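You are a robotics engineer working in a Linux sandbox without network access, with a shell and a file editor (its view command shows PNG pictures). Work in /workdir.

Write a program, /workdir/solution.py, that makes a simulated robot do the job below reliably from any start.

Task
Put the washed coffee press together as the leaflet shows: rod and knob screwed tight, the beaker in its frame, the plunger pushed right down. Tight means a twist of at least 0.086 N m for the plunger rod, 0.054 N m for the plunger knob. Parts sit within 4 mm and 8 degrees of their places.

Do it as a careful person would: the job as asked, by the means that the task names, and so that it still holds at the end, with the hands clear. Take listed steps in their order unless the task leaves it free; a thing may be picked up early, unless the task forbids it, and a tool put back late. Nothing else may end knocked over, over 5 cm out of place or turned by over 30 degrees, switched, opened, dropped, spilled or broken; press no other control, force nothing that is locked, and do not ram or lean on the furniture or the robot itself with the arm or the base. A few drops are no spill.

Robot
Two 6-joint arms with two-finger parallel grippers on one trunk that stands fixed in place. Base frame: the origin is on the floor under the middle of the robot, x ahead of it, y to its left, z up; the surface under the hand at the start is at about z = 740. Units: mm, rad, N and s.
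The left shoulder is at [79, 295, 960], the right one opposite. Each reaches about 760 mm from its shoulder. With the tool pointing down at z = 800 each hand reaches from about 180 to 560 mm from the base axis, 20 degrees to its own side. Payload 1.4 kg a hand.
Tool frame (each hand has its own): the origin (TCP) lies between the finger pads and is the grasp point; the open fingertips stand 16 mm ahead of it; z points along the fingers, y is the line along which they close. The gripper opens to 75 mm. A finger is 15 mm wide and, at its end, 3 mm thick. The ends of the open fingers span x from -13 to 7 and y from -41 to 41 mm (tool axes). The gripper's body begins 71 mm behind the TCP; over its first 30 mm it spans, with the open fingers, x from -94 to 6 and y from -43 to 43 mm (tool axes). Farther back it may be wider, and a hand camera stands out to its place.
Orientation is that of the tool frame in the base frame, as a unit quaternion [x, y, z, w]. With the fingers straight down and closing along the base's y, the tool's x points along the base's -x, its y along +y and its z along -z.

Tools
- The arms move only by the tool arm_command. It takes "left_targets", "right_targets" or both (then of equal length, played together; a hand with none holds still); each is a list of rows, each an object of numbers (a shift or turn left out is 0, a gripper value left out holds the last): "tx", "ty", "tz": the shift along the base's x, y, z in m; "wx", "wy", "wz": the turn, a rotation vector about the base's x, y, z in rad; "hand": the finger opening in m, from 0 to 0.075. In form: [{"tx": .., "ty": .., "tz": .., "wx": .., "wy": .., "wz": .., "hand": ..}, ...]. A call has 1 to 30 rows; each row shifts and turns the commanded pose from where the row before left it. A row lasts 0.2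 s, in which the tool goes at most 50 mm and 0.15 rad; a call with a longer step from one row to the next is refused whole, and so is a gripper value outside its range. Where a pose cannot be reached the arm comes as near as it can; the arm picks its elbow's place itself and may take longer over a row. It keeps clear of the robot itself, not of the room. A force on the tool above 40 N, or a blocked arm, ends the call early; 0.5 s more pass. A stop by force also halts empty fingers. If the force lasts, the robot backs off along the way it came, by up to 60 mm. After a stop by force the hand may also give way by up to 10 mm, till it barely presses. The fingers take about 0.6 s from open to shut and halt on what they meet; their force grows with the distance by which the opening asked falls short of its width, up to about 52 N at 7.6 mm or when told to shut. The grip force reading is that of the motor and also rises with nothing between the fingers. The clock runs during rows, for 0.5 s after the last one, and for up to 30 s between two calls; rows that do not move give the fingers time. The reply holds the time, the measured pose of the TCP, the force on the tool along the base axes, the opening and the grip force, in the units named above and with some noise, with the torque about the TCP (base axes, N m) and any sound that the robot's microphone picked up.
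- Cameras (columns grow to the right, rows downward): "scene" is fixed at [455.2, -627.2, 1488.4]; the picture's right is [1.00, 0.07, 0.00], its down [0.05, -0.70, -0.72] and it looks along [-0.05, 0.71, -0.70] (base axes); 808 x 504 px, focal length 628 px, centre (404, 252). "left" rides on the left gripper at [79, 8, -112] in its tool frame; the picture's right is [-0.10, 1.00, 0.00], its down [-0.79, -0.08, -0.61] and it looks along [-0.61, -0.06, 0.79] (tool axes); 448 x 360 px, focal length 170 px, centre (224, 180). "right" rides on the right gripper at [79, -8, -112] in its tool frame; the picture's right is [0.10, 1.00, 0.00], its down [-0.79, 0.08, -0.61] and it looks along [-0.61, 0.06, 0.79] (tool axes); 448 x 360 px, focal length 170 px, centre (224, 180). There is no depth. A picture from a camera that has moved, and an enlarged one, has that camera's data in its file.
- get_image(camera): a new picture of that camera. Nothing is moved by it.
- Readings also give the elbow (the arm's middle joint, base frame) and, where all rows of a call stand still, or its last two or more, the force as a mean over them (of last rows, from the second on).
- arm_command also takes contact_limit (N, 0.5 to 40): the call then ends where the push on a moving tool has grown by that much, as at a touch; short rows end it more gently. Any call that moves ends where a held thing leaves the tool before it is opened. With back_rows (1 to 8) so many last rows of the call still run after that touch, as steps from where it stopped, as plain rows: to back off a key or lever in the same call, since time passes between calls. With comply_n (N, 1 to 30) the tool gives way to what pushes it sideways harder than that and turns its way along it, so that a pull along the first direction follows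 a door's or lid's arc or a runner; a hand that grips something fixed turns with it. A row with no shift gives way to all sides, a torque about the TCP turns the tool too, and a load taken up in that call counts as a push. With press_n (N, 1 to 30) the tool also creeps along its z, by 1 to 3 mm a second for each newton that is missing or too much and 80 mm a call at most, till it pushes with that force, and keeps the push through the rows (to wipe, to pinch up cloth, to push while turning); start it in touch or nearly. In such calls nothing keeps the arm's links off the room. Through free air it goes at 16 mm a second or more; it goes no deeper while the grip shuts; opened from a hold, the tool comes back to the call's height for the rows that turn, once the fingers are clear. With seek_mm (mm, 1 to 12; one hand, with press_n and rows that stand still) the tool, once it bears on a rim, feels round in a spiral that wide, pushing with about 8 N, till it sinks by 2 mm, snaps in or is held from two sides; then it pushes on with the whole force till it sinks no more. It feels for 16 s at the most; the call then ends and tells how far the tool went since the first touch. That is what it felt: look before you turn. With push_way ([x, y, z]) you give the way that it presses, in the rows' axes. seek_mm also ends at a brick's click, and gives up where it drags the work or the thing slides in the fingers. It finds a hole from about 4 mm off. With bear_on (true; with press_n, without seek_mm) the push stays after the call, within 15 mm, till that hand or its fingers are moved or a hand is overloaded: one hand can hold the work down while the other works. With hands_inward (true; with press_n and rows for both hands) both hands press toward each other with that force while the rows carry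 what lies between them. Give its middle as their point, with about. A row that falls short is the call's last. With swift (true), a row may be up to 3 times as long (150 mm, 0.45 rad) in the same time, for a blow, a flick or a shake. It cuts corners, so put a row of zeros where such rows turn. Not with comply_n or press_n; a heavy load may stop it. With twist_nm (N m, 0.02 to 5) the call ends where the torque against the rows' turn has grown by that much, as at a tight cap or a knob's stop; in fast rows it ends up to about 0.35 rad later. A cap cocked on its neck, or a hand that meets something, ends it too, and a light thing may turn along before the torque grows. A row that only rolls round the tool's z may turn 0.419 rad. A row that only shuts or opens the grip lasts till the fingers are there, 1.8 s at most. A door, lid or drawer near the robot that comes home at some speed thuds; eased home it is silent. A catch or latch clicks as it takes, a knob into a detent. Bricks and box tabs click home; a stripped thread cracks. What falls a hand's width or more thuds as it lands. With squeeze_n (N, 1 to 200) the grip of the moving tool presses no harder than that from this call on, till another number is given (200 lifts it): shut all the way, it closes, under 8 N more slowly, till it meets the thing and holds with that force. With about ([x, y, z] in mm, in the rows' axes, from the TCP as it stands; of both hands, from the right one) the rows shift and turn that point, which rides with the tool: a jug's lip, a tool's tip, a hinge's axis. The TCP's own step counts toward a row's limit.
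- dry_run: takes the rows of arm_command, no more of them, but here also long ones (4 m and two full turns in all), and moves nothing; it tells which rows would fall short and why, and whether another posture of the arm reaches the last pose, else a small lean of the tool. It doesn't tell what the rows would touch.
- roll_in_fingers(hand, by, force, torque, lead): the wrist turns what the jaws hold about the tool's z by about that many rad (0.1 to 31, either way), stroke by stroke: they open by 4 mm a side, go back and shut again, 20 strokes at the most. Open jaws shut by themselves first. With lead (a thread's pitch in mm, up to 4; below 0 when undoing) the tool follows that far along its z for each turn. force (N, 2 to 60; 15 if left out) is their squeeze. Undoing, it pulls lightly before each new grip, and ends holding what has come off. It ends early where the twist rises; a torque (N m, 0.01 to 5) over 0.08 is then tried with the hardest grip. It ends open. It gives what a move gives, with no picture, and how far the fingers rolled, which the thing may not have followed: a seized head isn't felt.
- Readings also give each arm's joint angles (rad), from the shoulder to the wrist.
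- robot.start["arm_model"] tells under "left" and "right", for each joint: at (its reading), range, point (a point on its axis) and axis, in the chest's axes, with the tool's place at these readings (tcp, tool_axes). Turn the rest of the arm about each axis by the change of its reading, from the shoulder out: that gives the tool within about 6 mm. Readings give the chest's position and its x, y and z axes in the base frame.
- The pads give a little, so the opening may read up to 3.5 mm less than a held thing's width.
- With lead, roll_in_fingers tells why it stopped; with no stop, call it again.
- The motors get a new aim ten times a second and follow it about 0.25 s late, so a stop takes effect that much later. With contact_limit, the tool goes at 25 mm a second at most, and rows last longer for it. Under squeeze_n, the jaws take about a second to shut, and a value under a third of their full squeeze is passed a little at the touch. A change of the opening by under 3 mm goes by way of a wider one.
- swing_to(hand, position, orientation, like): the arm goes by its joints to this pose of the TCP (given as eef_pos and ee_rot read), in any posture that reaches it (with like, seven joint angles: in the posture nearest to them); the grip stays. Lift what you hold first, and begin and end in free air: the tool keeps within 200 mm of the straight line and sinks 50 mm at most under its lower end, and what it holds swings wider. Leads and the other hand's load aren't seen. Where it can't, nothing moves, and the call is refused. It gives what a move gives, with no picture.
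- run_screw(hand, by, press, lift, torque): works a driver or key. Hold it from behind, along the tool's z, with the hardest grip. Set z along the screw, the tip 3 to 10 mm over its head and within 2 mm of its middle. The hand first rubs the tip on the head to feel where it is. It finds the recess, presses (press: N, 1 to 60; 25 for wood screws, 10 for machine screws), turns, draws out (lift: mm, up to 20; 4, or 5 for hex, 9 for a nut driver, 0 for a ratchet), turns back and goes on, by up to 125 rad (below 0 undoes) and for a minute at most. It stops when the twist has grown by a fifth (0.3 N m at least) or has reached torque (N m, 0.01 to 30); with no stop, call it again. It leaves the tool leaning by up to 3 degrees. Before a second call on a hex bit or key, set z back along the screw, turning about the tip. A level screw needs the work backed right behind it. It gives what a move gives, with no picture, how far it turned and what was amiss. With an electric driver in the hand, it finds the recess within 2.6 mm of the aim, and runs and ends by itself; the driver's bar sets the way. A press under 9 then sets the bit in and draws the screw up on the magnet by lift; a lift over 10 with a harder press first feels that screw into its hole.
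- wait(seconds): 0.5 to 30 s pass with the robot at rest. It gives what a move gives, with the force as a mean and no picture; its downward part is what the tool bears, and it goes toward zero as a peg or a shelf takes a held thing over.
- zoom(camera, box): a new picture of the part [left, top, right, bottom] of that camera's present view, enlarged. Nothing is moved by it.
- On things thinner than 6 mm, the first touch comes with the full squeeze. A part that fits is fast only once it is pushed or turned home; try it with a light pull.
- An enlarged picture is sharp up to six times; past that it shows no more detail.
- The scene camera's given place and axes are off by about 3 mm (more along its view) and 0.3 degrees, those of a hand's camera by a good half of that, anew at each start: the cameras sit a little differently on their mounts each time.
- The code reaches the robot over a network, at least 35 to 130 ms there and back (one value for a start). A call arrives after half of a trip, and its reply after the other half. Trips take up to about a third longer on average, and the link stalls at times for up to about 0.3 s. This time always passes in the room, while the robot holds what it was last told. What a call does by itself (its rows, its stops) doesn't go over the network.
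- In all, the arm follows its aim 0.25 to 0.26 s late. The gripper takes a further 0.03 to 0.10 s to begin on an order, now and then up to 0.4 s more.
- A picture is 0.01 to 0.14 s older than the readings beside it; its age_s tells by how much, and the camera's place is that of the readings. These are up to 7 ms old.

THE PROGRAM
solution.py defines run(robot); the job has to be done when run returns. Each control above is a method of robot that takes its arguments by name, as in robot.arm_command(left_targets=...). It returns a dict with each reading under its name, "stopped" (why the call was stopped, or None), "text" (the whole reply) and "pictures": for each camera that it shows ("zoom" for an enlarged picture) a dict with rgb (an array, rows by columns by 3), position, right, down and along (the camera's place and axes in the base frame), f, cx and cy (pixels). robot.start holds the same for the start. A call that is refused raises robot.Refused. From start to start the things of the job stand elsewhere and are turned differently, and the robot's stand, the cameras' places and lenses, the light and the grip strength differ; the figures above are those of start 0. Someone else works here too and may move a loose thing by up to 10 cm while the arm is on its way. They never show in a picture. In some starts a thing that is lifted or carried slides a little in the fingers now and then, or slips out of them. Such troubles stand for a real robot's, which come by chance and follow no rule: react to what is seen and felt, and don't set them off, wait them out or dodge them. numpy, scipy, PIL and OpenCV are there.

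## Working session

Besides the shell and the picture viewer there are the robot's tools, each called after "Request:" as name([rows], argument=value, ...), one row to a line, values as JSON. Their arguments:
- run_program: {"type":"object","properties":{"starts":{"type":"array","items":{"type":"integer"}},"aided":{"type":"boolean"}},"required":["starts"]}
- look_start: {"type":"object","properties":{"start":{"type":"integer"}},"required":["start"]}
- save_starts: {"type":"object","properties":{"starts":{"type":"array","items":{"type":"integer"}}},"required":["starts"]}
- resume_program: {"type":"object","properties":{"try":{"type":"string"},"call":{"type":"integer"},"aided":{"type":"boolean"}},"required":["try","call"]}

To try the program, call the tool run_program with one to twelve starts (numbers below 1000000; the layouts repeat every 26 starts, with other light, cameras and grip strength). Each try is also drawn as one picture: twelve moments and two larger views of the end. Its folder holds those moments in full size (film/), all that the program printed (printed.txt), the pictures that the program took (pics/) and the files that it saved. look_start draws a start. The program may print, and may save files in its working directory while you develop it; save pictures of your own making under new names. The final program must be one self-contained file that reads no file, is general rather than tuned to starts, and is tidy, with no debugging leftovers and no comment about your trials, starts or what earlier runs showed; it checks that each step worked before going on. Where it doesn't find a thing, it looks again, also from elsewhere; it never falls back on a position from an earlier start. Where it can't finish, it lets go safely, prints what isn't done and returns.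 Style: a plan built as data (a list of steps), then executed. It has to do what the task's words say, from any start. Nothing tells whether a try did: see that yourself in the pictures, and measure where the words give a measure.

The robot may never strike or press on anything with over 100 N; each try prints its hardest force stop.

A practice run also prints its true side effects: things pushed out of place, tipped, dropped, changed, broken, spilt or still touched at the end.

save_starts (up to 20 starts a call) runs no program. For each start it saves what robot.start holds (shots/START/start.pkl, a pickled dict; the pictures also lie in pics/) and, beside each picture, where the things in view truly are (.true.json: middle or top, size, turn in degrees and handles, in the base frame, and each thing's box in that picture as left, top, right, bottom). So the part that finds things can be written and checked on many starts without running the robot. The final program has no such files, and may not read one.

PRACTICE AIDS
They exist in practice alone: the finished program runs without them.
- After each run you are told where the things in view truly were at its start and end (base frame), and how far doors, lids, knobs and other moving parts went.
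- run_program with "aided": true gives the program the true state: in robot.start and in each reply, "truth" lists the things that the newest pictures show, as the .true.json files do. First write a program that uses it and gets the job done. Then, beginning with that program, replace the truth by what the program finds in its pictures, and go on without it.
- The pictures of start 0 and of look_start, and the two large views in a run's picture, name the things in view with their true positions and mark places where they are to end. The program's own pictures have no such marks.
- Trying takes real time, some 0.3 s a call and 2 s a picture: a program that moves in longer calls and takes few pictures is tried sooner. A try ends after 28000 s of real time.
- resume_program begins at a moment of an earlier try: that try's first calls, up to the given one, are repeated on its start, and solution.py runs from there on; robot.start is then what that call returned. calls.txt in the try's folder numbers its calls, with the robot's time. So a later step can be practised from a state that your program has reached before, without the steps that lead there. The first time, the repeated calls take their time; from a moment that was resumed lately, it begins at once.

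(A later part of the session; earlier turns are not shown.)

```bash
cd /workdir; cat src/c_vision.py src/d_belief.py
```

```text
# ---------------------------------------------------------------- reading pictures

Fit = namedtuple("Fit", "pose covariance quality points weights")


def warmth(rgb):
    """Red over blue: high on wood, low on steel, and the same in shadow."""
    smooth = cv2.GaussianBlur(rgb.astype(np.float32), (0, 0), 0.8) + 8
    return np.log(smooth[..., 0] / smooth[..., 2])


def wood_tone(rgb):
    """Warmth and brightness of the table's wood in a camera's picture."""
    values = warmth(rgb)
    wood = (values > 0.3) & (values < 0.9)
    if wood.mean() < 0.01:
        return 0.55, 120.0
    tone = np.percentile(values[wood], 70)
    return tone, np.median(rgb.mean(2)[wood & (abs(values - tone) < 0.06)])


class View:
    """A picture, and the pose from which it is believed to be taken."""

    def __init__(self, picture, pose, tone):
        wood, light = tone
        self.pose, self.focal = pose, picture["f"]
        self.centre = np.array([picture["cx"], picture["cy"]]) - 0.5
        self.rgb = picture["rgb"]
        smooth = cv2.GaussianBlur(self.rgb.astype(np.float32), (0, 0), 0.6)
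        bright, cool = smooth.mean(2) / light, wood - warmth(self.rgb)
        self.grey = np.clip((cool - 0.08) / 0.3, 0, 1)
        self.dark = np.clip((0.62 - bright) / 0.2, 0, 1)
        self.colour = np.dstack([bright, 2 * (smooth[..., 0] - np.exp(wood - 0.5) * smooth[..., 2]) / light])
        self.rough = np.dstack([0.3 * np.minimum(bright, 1.2), np.clip(cool / 0.5, 0, 1)])
        self.inside = np.ones(bright.shape)

    @property
    def eye(self):
        return self.pose[:3, 3]

    def project(self, points):
        local = (np.asarray(points, float) - self.eye) @ self.pose[:3, :3]
        return self.centre + self.focal * local[..., :2] / np.maximum(local[..., 2:], 1)

    @staticmethod
    def sample(image, pixels):
        pixels = pixels.astype(np.float32)
        return cv2.remap(image.astype(np.float32), pixels[..., 0], pixels[..., 1], cv2.INTER_LINEAR)

    def likeness(self, shape, foot, xs, ys):
        """How well an upright shape's marks match, for each place on a grid."""
        step, result = xs[1] - xs[0], 1.0
        for height, inner, outer, look, poor, good in shape.marks:
            pixels = self.project(np.stack(np.broadcast_arrays(xs[None], ys[:, None], foot + height), -1))
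            inside = self.sample(self.inside, pixels)
            span = np.arange(-int(outer / step) - 2, int(outer / step) + 3) * step
            radius, angle = np.hypot(span, span[:, None]), np.arctan2(span[:, None], span)
            ring = np.clip(1 + np.minimum(radius - inner, outer - radius) / step, 0, 1)

            def mean(image, weight=1.0):
                kernel = (ring * weight / ring.sum()).astype(np.float32)
                return cv2.filter2D(image, -1, kernel, borderType=cv2.BORDER_CONSTANT)

            if look == "rim":
                colour = self.sample(self.colour, pixels)
                dx, dy = cv2.Sobel(colour, -1, 1, 0) / 8, cv2.Sobel(colour, -1, 0, 1) / 8
                xx, yy, xy = (cv2.GaussianBlur(p.sum(2), (0, 0), 0.8) for p in (dx * dx, dy * dy, dx * dy))
                scale = cv2.erode(inside, np.ones((5, 5))) / (xx + yy + 0.035 ** 2)
                share = mean((xx - yy) * scale, np.cos(2 * angle)) + mean(2 * xy * scale, np.sin(2 * angle))
            else:
                mask = self.sample(self.grey if look in ("grey", "wood") else self.dark, pixels)
                share = mean((1 - mask if look in ("wood", "lit") else mask) * inside)
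            share = (share / np.maximum(mean(inside), 0.75) - poor) / (good - poor)
            result = result * np.clip(np.minimum(share, 0.9 + 0.1 * share), 0, None)
        return result ** (1 / len(shape.marks))

    def candidates(self, shape, foot, low, high, count):
        """The best places, with their likeness, for an upright shape within a rectangle."""
        step, pad = 1.5, 34
        xs, ys = (np.arange(a - pad * step, b + pad * step, step) for a, b in zip(low, high))
        score = cv2.GaussianBlur(self.likeness(shape, foot, xs, ys).astype(np.float32), (0, 0), 0.7)
        score, xs, ys = score[pad:-pad, pad:-pad], xs[pad:-pad], ys[pad:-pad]
        for _ in range(count):
            row, column = np.unravel_index(score.argmax(), score.shape)
            if score[row, column] < 0.45:
                return
            yield float(score[row, column]), np.array([xs[column], ys[row], foot])
            score[np.hypot(xs - xs[column], ys[:, None] - ys[row]) < 20] = 0

    def outline(self, stack, pose):
        """Points and directions, in its own frame, along the edges that a stack of shapes turns to the eye."""
        eye, points, tangents, solids = apply(inv(pose), self.eye), [], [], []

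        def circle(centre, radius, u=X, v=Y):
            angle = np.linspace(0, 2 * np.pi, int(14 + 2.4 * radius), endpoint=False)[:, None]
            points.append(centre + radius * (np.cos(angle) * u + np.sin(angle) * v))
            tangents.append(np.cos(angle) * v - np.sin(angle) * u)

        for shape, foot in stack:
            solids += [(a, b, foot + low, foot + high) for a, b, low, high in shape.solids]
            for radius, height in shape.rings:
                circle(Z * (foot + height), radius)
            for (radius, low, high), side in product(shape.walls, (1, -1)):
                angle = np.arctan2(eye[1], eye[0]) + side * np.arccos(min(1, radius / np.hypot(*eye[:2])))
                heights = foot + np.linspace(low, high, int(4 + (high - low) / 2.5))[:, None]
                points.append([radius * np.cos(angle), radius * np.sin(angle), 0] + heights * Z)
                tangents.append(0 * heights + Z)
            if shape.ball:
                radius, centre = shape.ball[0], Z * (foot + shape.ball[1])
                ray = eye - centre
                sine, across = radius / norm(ray), unit(np.cross(ray, [0.01, 0, 1]))
                for u in (across, np.cross(unit(ray), across)):
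                    circle(centre + ray * sine ** 2, radius * np.sqrt(1 - sine ** 2), u, np.cross(unit(ray), u))
            if shape.holes:
                count, pitch, radius, height = shape.holes
                angles = np.linspace(0, 2 * np.pi, 96, endpoint=False)
                track = np.c_[pitch * np.cos(angles), pitch * np.sin(angles), 0 * angles + foot + height]
                waves = np.exp(1j * count * angles) @ self.sample(self.colour, self.project(apply(pose, track))[None])[0]
                for angle in (np.angle(waves[1]) + 2 * np.pi * np.arange(count)) / count:
                    circle(np.array([pitch * np.cos(angle), pitch * np.sin(angle), foot + height]), radius)
        points, tangents = np.vstack(points), np.vstack(tangents)
        free = ~hidden_by_solids(solids, points, eye, -0.1)
        return points[free], tangents[free]

    def edges(self, points, tangents, reach, image):
        """For each outline point: its normal in the picture, the distance to the nearest edge, and a weight."""
        pixels = self.project(points)
        along = unit(self.project(points + 0.1 * tangents) - pixels)
        normal = along[:, ::-1] * [1, -1]
        step = max(0.5, reach / 4)
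        offsets = np.arange(-12, 13) * step
        line = pixels[:, None] + offsets[:, None] * normal[:, None]
        profile = sum(self.sample(image, line + k * along[:, None]) for k in (-1.2, 0, 1.2)) / 3
        slope = norm(profile[:, 2:] - profile[:, :-2], axis=2)
        usual = max(0.04, 0.4 * np.percentile(slope.max(1), 70))
        before, here, after = slope[:, :-2], slope[:, 1:-1], slope[:, 2:]
        distance = offsets[2:-2] + step / 2 * (before - after) / np.minimum(before - 2 * here + after, -1e-9)
        peak = (here > before) & (here >= after)
        weight = peak * here ** 2 / (here ** 2 + usual ** 2) * np.exp(-0.5 * np.minimum(abs(distance) / reach, 9) ** 2)
        best = np.arange(len(points)), weight.argmax(1)
        return normal, np.where(peak[best], distance[best], 0), weight[best]

    def fit(self, stack, start, spread, reach, hidden):
        """Moves a stack's pose, within the covariance spread, till its outline lies on the picture's edges.

        Edges are sought reach mm from the outline at first; hidden tells which points other things cover.
        """
        pose, prior = start, inv(spread)
        for index, span in enumerate(np.r_[reach, np.geomspace(reach, 0.2, int(4 + 2.5 * np.log(reach / 0.2))), 0.2]):
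            if index % 3 == 0:
                local, directions = self.outline(stack, pose)
                total, pixels = len(local), self.project(apply(pose, local))
                seen = ((pixels > 4) & (pixels < np.array(self.inside.shape[::-1]) - 5)).all(1)
                seen &= ~hidden(apply(pose, local), self.eye)
                local, directions = local[seen], directions[seen]
                if len(local) < max(12, 0.15 * total):
                    return None
            points = apply(pose, local)
            ahead = (points - self.eye) @ self.pose[:3, :3]
            width = max(0.7, span * self.focal / max(np.median(ahead[:, 2]), 1))
            normal, error, weight = self.edges(points, directions @ pose[:3, :3].T, width,
                                               self.rough if span > 1.5 else self.colour)
            gradient = np.c_[normal, -(normal * ahead[:, :2]).sum(1) / ahead[:, 2]] * self.focal / ahead[:, 2:]
            gradient = gradient @ self.pose[:3, :3].T
            jacobian = np.c_[gradient, np.cross(points - pose[:3, 3], gradient)] / width
            information = jacobian.T @ (jacobian * weight[:, None])
            pull = jacobian.T @ (weight * error / width)
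            last, pose = pose, moved(pose, np.linalg.solve(information + prior, pull - prior @ difference(pose, start)))
        covariance = inv(information / 4 + np.diag(1 / np.square([40, 40, 40, .5, .5, .5])))
        quality = weight.sum() / max(len(weight), 0.35 * total)
        return Fit(moved(last, covariance @ pull / 4), covariance, quality, points, weight)


# ---------------------------------------------------------------- what the robot believes

class Belief:
    """One Kalman filter over the errors of both arms and the poses of all things."""

    def __init__(self):
        self.mean, self.covariance = np.zeros(0), np.zeros((0, 0))

    def add(self, deviation, mean=0.0):
        index = slice(len(self.mean), len(self.mean) + len(deviation))
        self.mean = np.pad(self.mean, (0, len(deviation)))
        self.covariance = np.pad(self.covariance, (0, len(deviation)))
        self.reset(index, mean, deviation)
        return index

    def reset(self, index, mean, deviation):
        self.mean[index] = mean
        self.covariance[index] = self.covariance[:, index] = 0
        self.loosen(index, deviation)

    def loosen(self, index, deviation):
        self.covariance[index, index] += np.diag(np.square(deviation))

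    def fade(self, index, keep, deviation):
        self.mean[index] *= keep
        self.covariance[index] *= keep
        self.covariance[:, index] *= keep
        self.loosen(index, np.sqrt(1 - keep ** 2) * np.asarray(deviation))

    def surprise(self, model, noise):
        """How many deviations a measurement lies from what is expected."""
        residual, jacobian = model()
        return np.sqrt(residual @ np.linalg.solve(jacobian @ self.covariance @ jacobian.T + noise, residual))

    def update(self, model, noise):
        """Takes in a measurement; model gives its residual and Jacobian at the present mean."""
        prior = self.mean
        for _ in range(3):
            residual, jacobian = model()
            gain = np.linalg.solve(jacobian @ self.covariance @ jacobian.T + noise, jacobian @ self.covariance).T
            self.mean = prior + gain @ (residual + jacobian @ (self.mean - prior))
        rest = np.eye(len(prior)) - gain @ jacobian
        self.covariance = rest @ self.covariance @ rest.T + gain @ noise @ gain.T


def spread(across, up, lean):
    """Deviations of a pose."""
    return np.array([across, across, up, lean, lean, lean])


class Thing:
    """A part, or a stack of parts on one axis, that stands in the room or rides in a hand."""

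    def __init__(self, belief, name):
        self.belief, self.name, self.shape = belief, name, SHAPES[name]
        self.parts = {name: 0.0}
        self.index, self.axes = belief.add(np.ones(6)), np.eye(3)
        self.holder, self.known, self.merit = None, False, 0.0
        self.handle = None

    @property
    def stack(self):
        return [(SHAPES[name], foot) for name, foot in self.parts.items()]

    @property
    def local(self):
        """The pose in the frame of the hand that holds it, else in the room."""
        state = self.belief.mean[self.index]
        return frame(state[:3], turn(state[3:]) @ self.axes)

    @property
    def pose(self):
        return self.holder.tool @ self.local if self.holder else self.local

    @property
    def foot(self):
        return self.pose[:3, 3]

    @property
    def axis(self):
        return self.pose[:3, 2]

    @property
    def height(self):
        return max(foot + shape.height for shape, foot in self.stack)

    def point(self, height):
        return self.foot + self.axis * height

    def put(self, local, deviation, holder=None):
        self.axes, self.holder, self.known = local[:3, :3], holder, True
        self.belief.reset(self.index, np.r_[local[:3, 3], 0, 0, 0], deviation)

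    def jacobian(self):
        result = self.holder.jacobian(self.foot) if self.holder else np.zeros((6, len(self.belief.mean)))
        result[:, self.index] = np.kron(np.eye(2), self.holder.tool[:3, :3] if self.holder else np.eye(3))
        return result

    def columns(self):
        """Upright cylinders (x, y, radius, top) that enclose it."""
        result = [(*self.foot[:2], shape.radius, self.foot[2] + foot + shape.height) for shape, foot in self.stack]
        if self.name == "frame":
            ends = [(0, 84)] if self.handle is None else [(self.handle * out, 11) for out in (46, 60, 74)]
            result += [(*(self.foot + offset)[:2], radius, self.foot[2] + 108) for offset, radius in ends]
        return result

    def balls(self):
        """Balls (x, y, z, radius), in its own frame, that roughly cover it."""
        result = []
        for shape, foot in self.stack:
            rim = [] if shape.radius < 15 else np.arange(8) * np.pi / 4
            for height in np.linspace(0, shape.height, int(1.5 + shape.height / 25)):
                result.append((0, 0, foot + height, min(shape.radius, 8)))
                result += [(shape.radius * np.cos(a) * .85, shape.radius * np.sin(a) * .85, foot + height, 6) for a in rim]
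        return np.array(result)
```

```bash
cd /workdir; cat src/e_arm.py src/f_scene.py
```

```text
# ---------------------------------------------------------------- moving an arm

OPEN = 75.0
STIFFNESS = np.array([80, 80, 80, 10, 10, 10])
PLAY = np.array([2.5, 2, 2, 2.5, 2.5, 4]) / 1000
LINK_BALLS = ((1, 0, 0, 100, 45), (1, 0, 0, 180, 45), (1, 0, 0, 264, 55), (2, -60, 0, 60, 45), (2, -60, 0, 130, 36),
              (2, -60, 0, 190, 36), (2, -60, 0, 245, 38), (3, -65, 0, 73, 44), (4, 0, 0, 0, 38))
HAND_BALLS = ((-44, 0, -125, 35), (-15, 24, -86, 27), (-15, -24, -86, 27), (-72, 24, -86, 27), (-72, -24, -86, 27),
              (30, 0, -135, 14), (58, 0, -132, 14), (84, 0, -124, 25))
FINGER_BALLS = ((0, 2, 11, 6), (-4, 4, 0, 10), (-10, 7, -17, 15), (-13, 11, -38, 18), (-38, 11, -36, 18),
                (-14, 13, -56, 18), (-45, 13, -56, 18), (-74, 13, -56, 18))


class Arm:
    """One arm: where its tool truly is, and how to move it in spite of soft, sticking joints."""

    def __init__(self, robot, side, belief):
        self.robot, self.side, self.belief = robot, side, belief
        self.outward = 1 if side == "left" else -1
        self.base = np.array(robot.start["chest position"]) + [60, 300 * self.outward, 0.2]
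        self.home = solve(self.base, pointing([290, 300 * self.outward, 1030], 0, 0.35))
        self.offset = belief.add(np.full(6, 0.03))
        self.gain = belief.add(np.full(6, 0.015))
        self.sag = belief.add([1e-5, 0.002, 0.002, 0.008, 0.008, 1e-5], [0, 0.001, 0.001, 0.008, 0.008, 0])
        self.play = belief.add(PLAY)
        self.mount = belief.add(spread(1.8, 1.8, 0.003))
        self.drag = np.array([[8, 17, 15, 19, 19, 16], [-7, -17, -23, -20, -18, -16]]) / 1000
        self.kick = np.array([[14, 27, 22, 21, 20, 20], [14, 32, 28, 21, 20, 20]]) / 1000
        self.held, self.angles = None, None
        self.take(robot.start)
        self.aim = self.angles
        picture = robot.start["pictures"][side]
        self.lens = inv(Posture(self.base, self.angles).tool) @ camera_pose(picture)
        self.focal, self.size = picture["f"], np.array(picture["rgb"].shape[1::-1])
        self.tone = wood_tone(picture["rgb"])

    def take(self, reply):
        """Takes the readings of a reply; the tool's position refines the rounded joint angles."""
        angles = np.delete(reply[self.side + "_joint angles"], 2) - [0, 0, 0, 0, np.pi / 2, 0]
        angles = angles * np.where([1, 0, 0, 0, 1, 1], -self.outward, 1)
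        posture = Posture(self.base, angles)
        jacobian = posture.jacobian(posture.tool[:3, 3])[:3]
        miss = reply[self.side + "_eef_pos"] - posture.tool[:3, 3]
        self.note(angles + np.linalg.solve(jacobian.T @ jacobian + 300 ** 2 * np.eye(6), jacobian.T @ miss))
        self.opening = reply[self.side + "_opening"]

    def note(self, angles):
        if self.angles is not None:
            travel = abs(angles - self.angles).max()
            self.belief.fade(self.play, np.exp(-travel / 0.1 - 0.05 * min(1, travel / 0.005)), PLAY)
        self.angles, self.torque = angles, Posture(self.base, angles).weight()

    # ---- the true pose

    def terms(self, angles, torque):
        """The errors of the joint readings: each is a block of the belief times a factor."""
        return (self.offset, 1), (self.play, 1), (self.gain, angles - [0, .4, 1.6, .8, 0, 0]), (self.sag, torque)

    def error(self, angles, torque):
        return sum(self.belief.mean[index] * factor for index, factor in self.terms(angles, torque))

    @property
    def true_angles(self):
        return self.angles + self.error(self.angles, self.torque)

    @property
    def posture(self):
        return Posture(self.base, self.true_angles)

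    @property
    def tool(self):
        return self.posture.tool

    @property
    def eye(self):
        return self.tool @ moved(self.lens, self.belief.mean[self.mount])

    def jacobian(self, point, of_camera=False):
        """How a point on the hand, or one fixed to its camera, moves with the belief."""
        result, posture = np.zeros((6, len(self.belief.mean))), self.posture
        for index, factor in self.terms(self.angles, self.torque):
            result[:, index] = posture.jacobian(point) * factor
        if of_camera:
            axes = posture.tool[:3, :3]
            result[:, self.mount] = np.block([[axes, np.cross(axes.T, point - self.eye[:3, 3]).T], [0 * axes, axes]])
        return result

    def reading_for(self, true_angles):
        angles = true_angles - self.error(self.angles, self.torque)
        for _ in range(2):
            angles = true_angles - self.error(angles, Posture(self.base, angles).weight())
        return angles

    def solve(self, tool, margin=0.0):
        """True joint angles for a tool pose, or None where the joints cannot give it."""
        angles = solve(self.base, tool)
        if angles is None:
            return None
        reading = angles - self.belief.mean[self.offset]
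        return angles if np.all((reading > LOWEST + margin) & (reading < HIGHEST - margin)) else None

    def balls(self, true_angles, opening):
        """Balls (x, y, z, radius) that cover the links and the hand, and others that cover the fingers."""
        posture = Posture(self.base, true_angles)
        links = [(*apply(posture.frames[link], centre), radius) for link, *centre, radius in LINK_BALLS]
        hand, fingers = np.array(HAND_BALLS, float), np.array(FINGER_BALLS) + [0, opening / 2, 0, 0]
        fingers = np.vstack([fingers, fingers * [1, -1, 1, 1]])
        for balls in (hand, fingers):
            balls[:, :3] = apply(posture.tool, balls[:, :3])
        return np.vstack([links, hand]), fingers, posture.tool

    # ---- commands

    def send(self, aims, opening=None, **options):
        """Leads the motors through joint aims, a row or more for each."""
        rows, last = [], Posture(self.base, self.aim).tool
        for aim in aims:
            whole = difference(Posture(self.base, aim).tool, last)
            count = int(max(norm(whole[:3]) / 45, norm(whole[3:]) / 0.14)) + 1
            for between in np.linspace(self.aim, aim, count + 1)[1:]:
                pose = Posture(self.base, between).tool
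                step = difference(pose, last) / [1000, 1000, 1000, 1, 1, 1]
                rows.append(dict(zip(("tx", "ty", "tz", "wx", "wy", "wz"), step.tolist())))
                last = pose
            self.aim = aim
        if opening is not None:
            rows[0]["hand"] = float(opening) / 1000
        for first in range(0, len(rows), 30):
            reply = self.robot.arm_command(**{self.side + "_targets": rows[first:first + 30]}, **options)
            self.take(reply)
            if reply["stopped"]:
                self.aim = self.angles
                raise Trouble(f"the {self.side} arm was {reply['stopped']}")

    def bearing(self, angles, push=0.0):
        """How far the aims must lie from the joints to bear the load and to push down with a force."""
        posture = Posture(self.base, angles)
        weight = 9.81 * sum(shape.mass for shape, _ in self.held.stack) if self.held else 0
        return posture.jacobian(posture.tool[:3, 3])[2] * (weight - push) / 1000 / STIFFNESS

    def rest(self, push=0.0):
        """Aims that leave the joints where they are."""
        return self.angles + self.drag.mean(0) + self.bearing(self.angles, push)

    def follow(self, path, push=0.0, learn=True):
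        """Goes through true joint angles; each aim leads its joint by the friction that it has shown."""
        aims, last, lead = [], self.angles, self.drag.mean(0)
        run = np.zeros(6)
        for angles in map(self.reading_for, path):
            step, last = angles - last, angles
            run = np.where(run * step < 0, 0, run) + step
            lead = np.where(step > 2e-4, self.drag[0], np.where(step < -2e-4, self.drag[1], lead))
            aims.append(angles + lead + self.bearing(angles, push))
        self.send(aims + [aims[-1]] * 2 + [last + self.drag.mean(0) + self.bearing(last, push)])
        if learn:
            miss = np.clip(last - self.angles, -0.02, 0.02) * (abs(run) > 0.015)
            self.drag += miss * (0.15 + 0.3 * np.array([run > 0, run < 0]))

    def line(self, start, goal, pace=12.0):
        """True joint angles along the straight line between two tool poses, or None out of reach."""
        step = difference(goal, start)
        count = int(max(norm(step[:3]) / pace, norm(step[3:]) / 0.1)) + 2
        path = [self.solve(moved(start, step * share), -0.06) for share in np.linspace(0, 1, count + 1)[1:]]
        return None if any(angles is None for angles in path) else path

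    def glide(self, goal, pace=12.0, **options):
        path = self.line(self.tool, goal, pace)
        if path is None:
            raise Trouble(f"the {self.side} arm cannot reach its goal")
        self.follow(path, **options)

    def anchor(self):
        """Gives the aims anew as a pose, since rows only ever shift them."""
        self.aim = self.rest()
        pose = Posture(self.base, self.aim).tool
        self.take(self.robot.swing_to(hand=self.side, position=pose[:3, 3].tolist(),
                                      orientation=Rotation.from_matrix(pose[:3, :3]).as_quat().tolist()))

    def nudge(self, step):
        """Turns joints by a few mrad with one short pulse, and learns how hard they stick."""
        before, way = self.angles, np.sign(step) * (abs(step) > 3e-4)
        index = (way < 0).astype(int), np.arange(6)
        size = np.minimum(abs(step), 0.012)
        self.send([self.rest() + way * (self.kick[index] + size / 0.35), self.rest()])
        short = size - (self.angles - before) * way
        self.kick[index] += abs(way) * np.clip(1.5 * short, -0.005, 0.004)

    def trim(self, point, goal, free, tolerance):
        """Brings a point of the hand onto the line through goal along free, chiefly with the wrist."""
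        local, across = apply(inv(self.tool), point), np.eye(3) - np.outer(free, free) / (free @ free)
        for _ in range(6):
            point = apply(self.tool, local)
            miss = across @ (goal - point)
            if norm(miss) < tolerance:
                return
            ease = np.array([0, 0, .08, 1, 1, 0])
            jacobian = across @ self.posture.jacobian(point)[:3] * ease
            self.nudge(ease * np.linalg.solve(jacobian.T @ jacobian + np.eye(6), jacobian.T @ miss))

    def reach(self, goal, tolerance=1.5):
        """Glides to a tool pose and works off what the joints fell short."""
        for _ in range(4):
            self.glide(goal)
            miss = goal[:3, 3] - self.tool[:3, 3]
            if abs(miss @ goal[:3, 2]) < tolerance and norm(miss) < 5:
                break
        self.trim(self.tool[:3, 3], goal[:3, 3], goal[:3, 2], tolerance / 2)

    def grip(self, opening, force=None, push=0.0):
        """Sets the fingers and waits for them."""
        self.send([self.rest(push)] * 6, opening, **({"squeeze_n": force} if force else {}))


# ---------------------------------------------------------------- keeping track of the things

GOOD_FIT = 0.42
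TILES = ([20, 0, 244, 180], [204, 0, 428, 180])
HANDLE = ((48, 88), (56, 97), (66, 98), (73, 88), (75, 72), (75, 56))
REGION = np.array([[200, -480], [740, 480]])


class Scene:
    """Both arms, the things on the table, and the ways of looking at them."""

    def __init__(self, robot):
        self.robot, self.belief = robot, Belief()
        self.arms = [Arm(robot, side, self.belief) for side in ("left", "right")]
        self.things = {name: Thing(self.belief, name) for name in SHAPES}
        self.board = []

    def other(self, arm):
        return self.arms[arm is self.arms[0]]

    def standing(self, but=()):
        return [thing for thing in self.things.values() if thing.known and not thing.holder and thing not in but]

    def snap(self, arm, box):
        picture = self.robot.zoom(camera=arm.side, box=[float(edge) for edge in box])["pictures"]["zoom"]
        angles = solve(arm.base, camera_pose(picture) @ inv(arm.lens))
        if angles is not None:
            arm.note(angles)
        return View(picture, arm.eye, arm.tone)

    def cover(self, thing):
        """A function that tells which points the hands or the other things hide from an eye."""
        hands = [(arm.opening, inv(arm.tool)) for arm in self.arms]
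        others = [([(a, b, foot + low, foot + high) for shape, foot in other.stack for a, b, low, high in shape.solids],
                   inv(other.pose)) for other in self.things.values() if other.known and other is not thing]

        def hidden(points, eye):
            return np.any([hidden_by_hand(opening, apply(back, points), apply(back, eye)) for opening, back in hands]
                          + [hidden_by_solids(solids, apply(back, points), apply(back, eye), 0.4) for solids, back in others], 0)
        return hidden

    def doubt(self, arm, thing):
        """The covariance of a thing's pose against an arm's camera, and its deviation across the view."""
        jacobian = thing.jacobian() - arm.jacobian(thing.foot, of_camera=True)
        covariance = jacobian @ self.belief.covariance @ jacobian.T
        middle = thing.point(thing.height / 2)
        ray = unit(middle - arm.eye[:3, 3])
        across = (np.eye(3) - np.outer(ray, ray)) @ np.c_[np.eye(3), np.cross(np.eye(3), middle - thing.foot).T]
        return covariance, np.sqrt(np.linalg.eigvalsh(across @ covariance @ across.T).max())

    def accept(self, arm, eye, thing, fit, limit=4.5):
        """Takes a fit, made from the camera pose eye, into the belief unless it is too far from what is expected."""
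        middle = np.average(fit.points, axis=0, weights=fit.weights)
        ray = middle - eye[:3, 3]
        flaws = np.c_[0.008 * np.r_[ray, 0, 0, 0], np.eye(6, 3) * (0.08 + 0.0004 * norm(ray)),
                      0.01 * np.r_[np.cross(np.eye(3), fit.pose[:3, 3] - middle).T, np.eye(3)]]
        into = np.kron(np.eye(2), eye[:3, :3].T)
        noise, seen = into @ (fit.covariance + flaws @ flaws.T) @ into.T, inv(eye) @ fit.pose

        def model():
            jacobian = thing.jacobian() - arm.jacobian(thing.foot, of_camera=True)
            return difference(seen, inv(arm.eye) @ thing.pose), np.kron(np.eye(2), arm.eye[:3, :3].T) @ jacobian

        if self.belief.surprise(model, noise) > limit:
            return False
        self.belief.update(model, noise)
        return True

    def track(self, arm, view, thing):
        """Measures a thing near the pose in which it is expected; tells whether it is there."""
        view.pose = arm.eye
        covariance, across = self.doubt(arm, thing)
        covariance = 4 * covariance + np.diag(spread(0.5, 0.5, 0.005) ** 2)
        hidden, fits = self.cover(thing), []
        for reach in np.clip(2.5 * across, 0.8, 4) * np.array([1, 0.5, 1.8]):
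            fits.append(view.fit(thing.stack, thing.pose, covariance, reach, hidden))
            if fits[-1] is None or fits[-1].quality > 0.6:
                break
        fit = max(filter(None, fits), key=lambda fit: fit.quality, default=None)
        return fit is not None and fit.quality > GOOD_FIT and self.accept(arm, view.pose, thing, fit)

    def search(self, view, thing, roam):
        """Likely poses of a standing thing in a view, within roam of its place, as (merit, fit)."""
        low, high = REGION
        if thing.known:
            low, high = np.maximum(low, thing.foot[:2] - roam), np.minimum(high, thing.foot[:2] + roam)
        hidden = self.cover(thing)
        for likeness, place in view.candidates(thing.shape, TABLE + thing.shape.rest, low, high, 3):
            ray = place + Z * thing.height / 2 - view.eye
            fits = [view.fit(thing.stack, frame(place + ray * depth), np.diag(spread(20, 20, 0.03) ** 2), 3.5, hidden)
                    for depth in (0, -0.06, 0.06)]
            fit = max(filter(None, fits), key=lambda fit: fit.quality, default=None)
            if fit and fit.quality > GOOD_FIT:
                yield min(likeness, 1) * min(fit.quality / thing.shape.quality, 1.05), fit

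    def spot(self, arm, view, things, roam=np.inf):
        """Searches a view for things, the best matches first, and gives those that it found.

        Each sighting adds to a thing's merit; a match elsewhere counts only if it has more merit than that.
        """
        view.pose, found = arm.eye, []
        finds = [(merit - 0.2 * (thing.name == "beaker"), merit, thing, fit)
                 for thing in things for merit, fit in self.search(view, thing, roam) if merit > 0.68]
        for _, merit, thing, fit in sorted(finds, key=lambda find: -find[0]):
            place = apply(arm.eye @ inv(view.pose), fit.pose[:3, 3])
            rivals = [other for other in self.standing([thing])
                      if norm((other.foot - place)[:2]) < 0.8 * (other.shape.radius + thing.shape.radius)]
            if thing in found or any(other in found or other.merit > merit for other in rivals):
                continue
            if thing.known and self.accept(arm, view.pose, thing, fit):
                thing.merit += merit
            elif merit > thing.merit and self.adopt(arm, view.pose, thing, fit, place):
                thing.merit = merit
            else:
                continue
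            found.append(thing)
            for other in rivals:
                other.known, other.merit = False, 0.0
        return found

    def adopt(self, arm, eye, thing, fit, place):
        """Takes a fit as a thing's new place, if the thing can stand there at the size that it shows."""
        before = self.belief.mean.copy(), self.belief.covariance.copy(), thing.axes, thing.known
        thing.put(frame([*place[:2], TABLE + thing.shape.rest]), spread(60, 0.2, 0.003))
        if self.accept(arm, eye, thing, fit):
            return True
        self.belief.mean, self.belief.covariance, thing.axes, thing.known = before
        return False

    def find_handle(self, view):
        """Finds which way the frame's black handle points, if the view shows it."""
        holder = self.things["frame"]
        angles = np.linspace(0, 2 * np.pi, 120, endpoint=False)
        headings = np.c_[np.cos(angles), np.sin(angles), 0 * angles]
        points = holder.foot + np.array([headings * out + Z * up for out, up in HANDLE]).transpose(1, 0, 2)
        seen = ~self.cover(holder)(points.reshape(-1, 3), view.eye).reshape(points.shape[:2])
        score = (view.sample(view.dark, view.project(points)) * seen).mean(1)
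        score = (score + np.roll(score, 1) + np.roll(score, -1)) / 3
        if score.max() > 0.6:
            holder.handle = headings[score.argmax()]

    def window(self, arm, things, margin):
        """The part of an arm's picture that shows the things."""
        back, low, high = inv(arm.eye), [], []
        for thing in things:
            balls = thing.balls()
            local = apply(back @ thing.pose, balls[:, :3])
            depth = np.maximum(local[:, 2:], 20)
            pixels = arm.size / 2 + arm.focal * local[:, :2] / depth
            room = arm.focal * (balls[:, 3:] + margin + 2 * self.doubt(arm, thing)[1]) / depth * 1.2
            low.append((pixels - room).min(0))
            high.append((pixels + room).max(0))
        low, high = np.clip(np.min(low, 0), 0, arm.size), np.clip(np.max(high, 0), 0, arm.size)
        half = arm.size / 2 * np.clip(((high - low) / arm.size).max(), 1 / 6, 1)
        centre = np.clip((low + high) / 2, half, arm.size - half)
        return np.r_[centre - half, centre + half]

    def look(self, arm, *things):
        """Measures things in one enlarged picture; tells for each whether it was seen."""
        view = self.snap(arm, self.window(arm, things, 3))
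        return [self.track(arm, view, thing) or
                (not thing.holder and self.doubt(arm, thing)[1] > 2 and bool(self.spot(arm, view, [thing], 25)))
                for thing in things]
```

```bash
cd /workdir; cat src/g_plan.py src/h_job.py src/z_run.py; cat solution.py
```

```text
# ---------------------------------------------------------------- choosing poses and ways

def gap_to_columns(balls, columns):
    if not len(columns):
        return np.inf
    out = norm(balls[:, None, :2] - columns[:, :2], axis=2) - columns[:, 2]
    up = balls[:, 2:3] - columns[:, 3]
    return (np.hypot(np.maximum(out, 0), np.maximum(up, 0)) + np.minimum(np.maximum(out, up), 0) - balls[:, 3:]).min()


def lifted(pose, height):
    return frame(Z * height) @ pose


class Planner(Scene):
    """Finds poses and ways that keep the arms clear of the things and of each other."""

    def gauge(self, arm, opening, touching=(), load=None, alone=False):
        """A function that gives an arm's least clearance at true joint angles.

        The fingers and the load (a thing and its pose in the hand) may meet the things in touching, and then
        the table and the board too. With alone, the other arm is taken to be out of the way.
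        """
        others = [column for thing in self.standing(touching) for column in thing.columns()]
        near = [column for thing in touching if not thing.holder for column in thing.columns()]
        for_links, for_fingers = np.array(others + near + self.board), np.array(others + ([] if touching else self.board))
        other = self.other(arm)
        facing = np.vstack(other.balls(other.home if alone else other.true_angles, other.opening)[:2])
        if other.held and not alone:
            facing = np.vstack([facing, np.c_[apply(other.held.pose, other.held.balls()[:, :3]), other.held.balls()[:, 3]]])
        if load:
            carried = np.c_[apply(load[1], load[0].balls()[:, :3]), load[0].balls()[:, 3]]

        def gap(angles):
            links, fingers, tool = arm.balls(angles, opening)
            if load:
                fingers = np.vstack([fingers, np.c_[apply(tool, carried[:, :3]), carried[:, 3]]])
            both = np.vstack([links, fingers])
            low = links if touching else both
            trunk = np.maximum(both[6:, 0] - 110, both[6:, 2] - 1030) - both[6:, 3]
            apart = norm(both[:, None, :3] - facing[:, :3], axis=2) - both[:, 3:] - facing[:, 3]
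            return min(gap_to_columns(links, for_links), gap_to_columns(fingers, for_fingers),
                       (low[:, 2] - low[:, 3]).min() - TABLE, trunk.min(), apart.min() - 10)
        return gap

    @staticmethod
    def strain(angles):
        """How awkward joint angles are."""
        return (0.3 * angles[5] ** 2 + angles[4] ** 2 + 2 * max(0, 1.1 - angles[2]) ** 2
                + 4 * max(0, abs(angles[3]) - 1.15) ** 2)

    def stance(self, arm, tool, centre, gap, shifts=(0, 25, 55)):
        """The best turn of a tool pose about the upright through centre, as (cost, pose); no pose if none fits.

        The pose must also fit when lifted by the shifts.
        """
        radial = np.arctan2(*(centre - arm.base)[1::-1]) + np.arctan2(tool[0, 1], tool[1, 1])
        best = np.inf, None
        for swing in np.linspace(-1.5, 1.5, 21):
            pose = spun(tool, centre, Z * (radial + swing))
            path = [arm.solve(lifted(pose, shift), 0.05) for shift in shifts]
            if any(angles is None for angles in path) or max(map(self.strain, path)) > best[0]:
                continue
            room = min(map(gap, path))
            cost = max(map(self.strain, path)) + 12 / max(room, 1)
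            if room > 3 and cost < best[0]:
                best = cost, pose
        return best

    @staticmethod
    def raised(arm, pose, height):
        """The pose lifted to a height, and drawn towards the shoulder as far as it must be to be reached."""
        pose = lifted(pose, max(0, height - pose[2, 3]))
        inward = unit((arm.base - pose[:3, 3]) * [1, 1, 0])
        for shift in range(0, 200, 10):
            for lean in (0, 0.15, 0.3):
                nearer = moved(pose, np.r_[inward * shift, np.cross(Z, inward) * lean * (shift > 0)])
                if arm.solve(nearer, 0.03) is not None:
                    return nearer
        return pose

    def route(self, arm, goal):
        """True joint angles that lead up, across and down to a tool pose, or None."""
        gap = self.gauge(arm, arm.opening, load=arm.held and (arm.held, arm.held.local))
        start, end = arm.tool, arm.solve(goal, -0.06)
        if end is None:
            return None
        floor, best = min(gap(arm.true_angles), gap(end), 15) - 4, (8, None)
        for height in (0, 860, 910, 960, 1010, 1060, 1110):
            tops = [self.raised(arm, pose, height) for pose in (start, goal)]
            up, down = arm.line(start, tops[0], 25), arm.line(goal, tops[1], 25)
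            if up is None or down is None:
                continue
            count = int(max(abs(down[-1] - up[-1]) / [.06, .06, .07, .1, .1, .12])) + 2
            across = list(np.linspace(up[-1], down[-1], count + 1)[1:])
            room = min(map(gap, across))
            if room > best[0] and min(map(gap, up + down)) > floor:
                best = room, up + across + down[-2::-1] + [end]
                if room > 35:
                    break
        return best[1]

    def travel(self, arm, goal):
        path = self.route(arm, goal)
        if path is None:
            self.retire(self.other(arm))
            path = self.route(arm, goal)
        if path is None:
            raise Trouble(f"no free way for the {arm.side} arm")
        arm.follow(path)
        arm.anchor()

    def retire(self, arm):
        """Takes an arm back to its own side."""
        if abs(arm.true_angles - arm.home).max() > 0.15:
            path = self.route(arm, Posture(arm.base, arm.home).tool)
            if path is None:
                raise Trouble(f"no free way back for the {arm.side} arm")
            arm.follow(path)

    def lookout(self, arm, points, things, across=None, tilts=(0.7, 0.9, 1.1, 1.3)):
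        """A tool pose from which an arm's camera sees points on the things, if it can be at right angles to across."""
        centre, other = points.mean(0), self.other(arm)
        gap, back = self.gauge(arm, arm.opening), inv(other.tool)
        solids = [([x, y, 0], [(0, radius, 0, top)]) for thing in self.standing(things) for x, y, radius, top in thing.columns()]
        radial, best = np.arctan2(*(centre - arm.base)[1::-1]), (np.inf, None)
        for swing, tilt, distance in product(np.linspace(-1.2, 1.2, 13), tilts, (200, 240, 290, 350)):
            axes = pointing(centre, radial + swing, tilt)[:3, :3]
            sight = axes @ unit(Z - 0.1 * X)
            eye = centre - sight * distance
            pose = frame(eye - axes @ arm.lens[:3, 3], axes)
            angles = arm.solve(pose, 0.05)
            if angles is None:
                continue
            cost = distance / 200 + 0.3 * self.strain(angles)
            if across is not None:
                cost += 3 * (unit(sight[:2]) @ unit(across[:2])) ** 2
            if cost < best[0]:
                hidden = [hidden_by_hand(other.opening, apply(back, points), apply(back, eye))]
                hidden += [hidden_by_solids(solid, points - origin, eye - origin, 3) for origin, solid in solids]
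                room = gap(angles)
                cost += 4 * np.any(hidden, 0).mean() + 15 / max(room, 1)
                if room > 20 and cost < best[0]:
                    best = cost, pose
        if best[1] is None:
            raise Trouble(f"the {arm.side} camera finds no place to look from")
        return best[1]


# ---------------------------------------------------------------- handling the parts

@dataclass
class Grip:
    """How a part is held: at which height and how far ahead of the TCP, how wide it is there, how hard."""
    height: float
    ahead: float
    width: float
    force: float
    opening: float = OPEN
    tilts: tuple = (0.26, 0.4, 0.55, 0.7, 0.1)


GRIPS = {
    "cross plate": Grip(11, 9, 8, 20, opening=34),
    "mesh disc": Grip(0.5, 9, 60, 15),
    "spring plate": Grip(1.5, 9, 59, 15),
    "rod": Grip(128, 2, 6, 45, opening=30),
    "lid": Grip(32, 9, 18.4, 25, opening=44),
    "knob": Grip(12.5, 8, 26.4, 25, opening=50),
}
SURVEY = ((310, 140, 1010, -0.2, 0.3), (340, 200, 1010, -0.3, 0.75), (320, 260, 1000, 0.2, 0.45),
          (330, 60, 980, -0.5, 0.6), (400, 230, 980, -0.7, 0.5), (260, 200, 980, -0.5, 0.1))


class Job(Planner):
    """The steps of the job."""

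    def seek(self, things, enough=1.4):
        """Looks over the table from one place after another till all the things have been seen well."""
        for round_, (x, y, z, yaw, tilt) in enumerate(SURVEY):
            for arm in self.arms:
                if arm.held or all(thing.merit > enough for thing in things) and (round_ > 0 or self.board):
                    continue
                self.retire(self.other(arm))
                self.travel(arm, pointing([x, y * arm.outward, z], yaw * arm.outward, tilt))
                for box in TILES:
                    view = self.snap(arm, box)
                    for thing in self.standing(things):
                        self.track(arm, view, thing)
                    self.spot(arm, view, [thing for thing in things if thing.merit > enough], 70)
                    self.spot(arm, view, [thing for thing in things if thing.merit <= enough])
                    if self.things["frame"].known and self.things["frame"].handle is None:
                        view.pose = arm.eye
                        self.find_handle(view)
        missing = [thing.name for thing in things if not thing.known]
        if missing:
            raise Trouble("could not find the " + ", the ".join(missing))

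    def survey(self):
        self.seek(list(self.things.values()))
        mesh, rod = (self.things[name].foot for name in ("mesh disc", "rod"))
        self.board = [(*place[:2], 62, TABLE + 8) for place in np.linspace(mesh, rod, 4)]
        self.board += [(*self.things[name].foot[:2], 26, TABLE + 18) for name in ("mesh disc", "spring plate")]

    def grasp(self, thing, foot, tilt):
        """A tool pose that holds the thing, were its foot there; it is still to be turned about the upright."""
        grip = GRIPS[thing.name]
        return pointing(foot + Z * grip.height, 0, tilt) @ frame(-Z * grip.ahead)

    def choose_grasp(self, thing, goal, near=()):
        """The arm and tool pose that best take the thing, and then can put its foot at the goal."""
        grip, best = GRIPS[thing.name], (np.inf, None, None)
        for arm, (rank, tilt) in product(self.arms, enumerate(grip.tilts)):
            if arm.held or 0.3 * rank > best[0]:
                continue
            tool = self.grasp(thing, thing.foot, tilt)
            cost, pose = self.stance(arm, tool, thing.foot, self.gauge(arm, grip.opening, [thing], alone=True))
            if cost + 0.3 * rank < best[0]:
                gap = self.gauge(arm, grip.width + 10, [thing, *near], (thing, inv(tool) @ frame(thing.foot)), alone=True)
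                cost += 0.3 * rank + self.stance(arm, self.grasp(thing, goal, tilt), goal, gap, (0, 30))[0]
                best = min(best, (cost, arm, pose), key=lambda choice: choice[0])
        if best[1] is None:
            raise Trouble(f"no way to take the {thing.name}")
        return best[1:]

    def relocate(self, arm, thing):
        """Searches for a thing that is not where it was: first from where the arm is, then over the whole table."""
        thing.merit = 0.0
        if not self.spot(arm, self.snap(arm, [74, 0, 374, 241]), [thing], 130):
            thing.known = False
            self.seek([thing], 0.7)

    def pick(self, thing, goal, near=()):
        """Takes a thing up so that it can be brought to the goal; gives the arm that holds it."""
        grip = GRIPS[thing.name]
        for _ in range(5):
            arm, pose = self.choose_grasp(thing, goal, near)
            offset = inv(frame(thing.foot)) @ pose
            self.retire(self.other(arm))
            arm.grip(grip.opening)
            self.travel(arm, lifted(pose, 55))
            seen = self.look(arm, thing)[0]
            for height in (22, 0):
                if seen:
                    arm.reach(lifted(frame(thing.foot) @ offset, height), 4 if height else 1.5)
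                    seen = self.look(arm, thing)[0]
            if seen and norm(difference(frame(thing.foot) @ offset, arm.tool)[:3]) > 2:
                arm.reach(frame(thing.foot) @ offset)
            if seen and self.close_on(arm, thing):
                return arm
            arm.grip(grip.opening)
            arm.glide(frame(thing.foot + Z * 55) @ offset)
            if not self.look(arm, thing)[0]:
                self.relocate(arm, thing)
        raise Trouble(f"could not take the {thing.name}")

    def close_on(self, arm, thing):
        """Shuts the fingers on a thing and lifts it; tells whether it came along."""
        grip = GRIPS[thing.name]
        arm.grip(0, grip.force)
        arm.grip(0, grip.force)
        if not -4 < arm.opening - grip.width < 2:
            return False
        local, place = inv(arm.tool) @ thing.pose, thing.pose
        local[1, 3] -= apply(local, Z * grip.height)[1]
        thing.put(local, [1.5, 0.8, 1.5, 0.02, 0.05, 0.02], arm)
        arm.held = thing
        arm.glide(lifted(arm.tool, 30), 6)
        if self.holds(arm):
            return True
        arm.held = None
        thing.put(place, spread(3, 0.2, 0.003))
        return False

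    @staticmethod
    def holds(arm):
        return -4 < arm.opening - GRIPS[arm.held.name].width < 2

    def release(self, arm, pose, deviation):
        """Lets go of what an arm holds, which then is at the pose, and lifts the hand clear."""
        thing = arm.held
        arm.grip(min(GRIPS[thing.name].width + 14, OPEN))
        arm.held = None
        thing.put(pose, deviation)
        arm.glide(lifted(arm.tool, 45))

    def carrying_pose(self, arm, foot, near=()):
        """The best tool pose that holds the load upright with its foot at a place."""
        thing = arm.held
        tool = spun(arm.tool, thing.foot, lean_between(thing.axis, Z))
        gap = self.gauge(arm, arm.opening + 10, [thing, *near], (thing, thing.local), alone=True)
        pose = self.stance(arm, frame(foot - thing.foot) @ tool, foot, gap, (0, 30))[1]
        if pose is None:
            raise Trouble(f"no way to bring the {thing.name} to its place")
        return pose

    def align(self, arm, target, height, tolerance, hover=9.0):
        """Holds the load so that a turn of the shoulder alone takes its foot to a height on the target's axis.

        The other joints stick while the shoulder turns, which makes that way true. Gives the turn per mm of descent.
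        """
        thing, watcher = arm.held, self.other(arm)
        self.retire(watcher)
        self.travel(arm, lifted(self.carrying_pose(arm, target.point(height), [target]), 30))
        self.look(arm, thing, target)
        points = np.array([target.point(height + up) + out for up in (-8, 0, 10, 25) for out in (0 * X, 8 * X, -8 * X, 8 * Y, -8 * Y)])
        self.travel(watcher, self.lookout(watcher, points, [target], points[0] - arm.eye[:3, 3]))
        for _ in range(12):
            seen = np.array([self.look(eye, target, thing) for eye in (watcher, arm)])
            if not self.holds(arm) or not seen.any(0).all():
                raise Trouble(f"lost sight of the {thing.name} or the {target.name}")
            way = arm.posture.jacobian(thing.foot)[:3, 1]
            mouth, lean = target.point(height), lean_between(thing.axis, target.axis)
            above = (thing.foot - mouth)[2]
            miss = norm(thing.foot - mouth - way * above / way[2])
            if norm(lean) > 0.05 or miss > 5 or not 3 < above < hover + 7:
                shift = mouth + way * hover / way[2] - thing.foot
                arm.glide(frame(shift) @ spun(arm.tool, thing.foot, lean), 6)
            elif miss > tolerance:
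                arm.trim(thing.foot, mouth, way, tolerance / 2)
            else:
                return above, -1 / way[2]
        raise Trouble(f"could not line the {thing.name} up")

    def dip(self, arm, above, rate, depth):
        """Turns the shoulder alone, till the load is depth below the mouth."""
        start = arm.true_angles
        arm.follow([start + np.eye(6)[1] * rate * down for down in np.linspace(0, above + depth, 9)[1:]], learn=False)

    def stack(self, name, foot):
        """Lays a disc over the cross plate's stud, where its foot comes to that height."""
        disc, base = self.things[name], self.things["cross plate"]
        arm = self.pick(disc, base.point(18), [base])
        self.dip(arm, *self.align(arm, base, 18, 0.5), 7)
        self.belief.loosen(base.index, spread(2, 0, 0))
        self.look(arm, disc, base)
        self.look(self.other(arm), disc, base)
        self.release(arm, lifted(base.pose, foot), spread(1, 1, 0.02))
        self.look(arm, disc, base)
        self.look(self.other(arm), disc, base)
        disc.known, base.parts[name] = False, foot


PLAN = [
    (Job.survey,),
    (Job.stack, "mesh disc", 1.8),
    (Job.stack, "spring plate", 2.6),
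]


def run(robot):
    job = Job(robot)
    for step, *arguments in PLAN:
        step(job, *arguments)
import sys; sys.path.insert(0,'/workdir/dev')
import harness as H, pickle
from press import *
def extra(job):
    H.DUMP=False; H.VERBOSE=False
    arm=job.arms[0]; mesh=job.things['mesh disc']; rng=np.random.default_rng(1); out=[]
    job.retire(job.arms[1])
    def seen():
        q=arm.angles; pic=job.robot.zoom(camera='left',box=job.window(arm,[mesh],6).tolist())['pictures']['zoom']; v=View(pic,arm.eye,arm.tone)
        f=v.fit(mesh.stack,mesh.pose,np.diag(spread(3,3,.003)**2),2.5,job.cover(mesh))
        return q,solve(arm.base,camera_pose(pic)@inv(arm.lens)),(f.pose[:3,3]-mesh.foot)@v.pose[:3,:3]
    W=np.array([0,0,0,1,1,0.]); A=np.array([.45,1,-1,1,1,.8])
    variants={'w1':[W*a*(-1)**k for k,a in enumerate(np.linspace(.045,.012,22))],
              'w2':[W*a*(-1)**k for k,a in enumerate(np.linspace(.032,.008,14)) for _ in (0,1)],
              'a1':[A*a*(-1)**k for k,a in enumerate(np.linspace(.045,.012,26))]}
    for tilt in (.26,.6):
        job.travel(arm,pointing(mesh.foot+Z*45,-.5,tilt)); job.look(arm,mesh); job.look(arm,mesh)
        for name,wave in variants.items():
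            arm.anchor(); c=arm.aim.copy()
            for k in range(7):
                aim=c+rng.uniform(-.005,.005,6)*(W if name[0]=='w' else .4)
                arm.send([aim+w for w in wave]+[aim]); out.append((tilt,name,aim,*seen()))
    pickle.dump(out,open('out.pkl','wb'))
def run(robot): H.run(robot,'/workdir/runs/014_start4/step1.pkl',1,extra)
```

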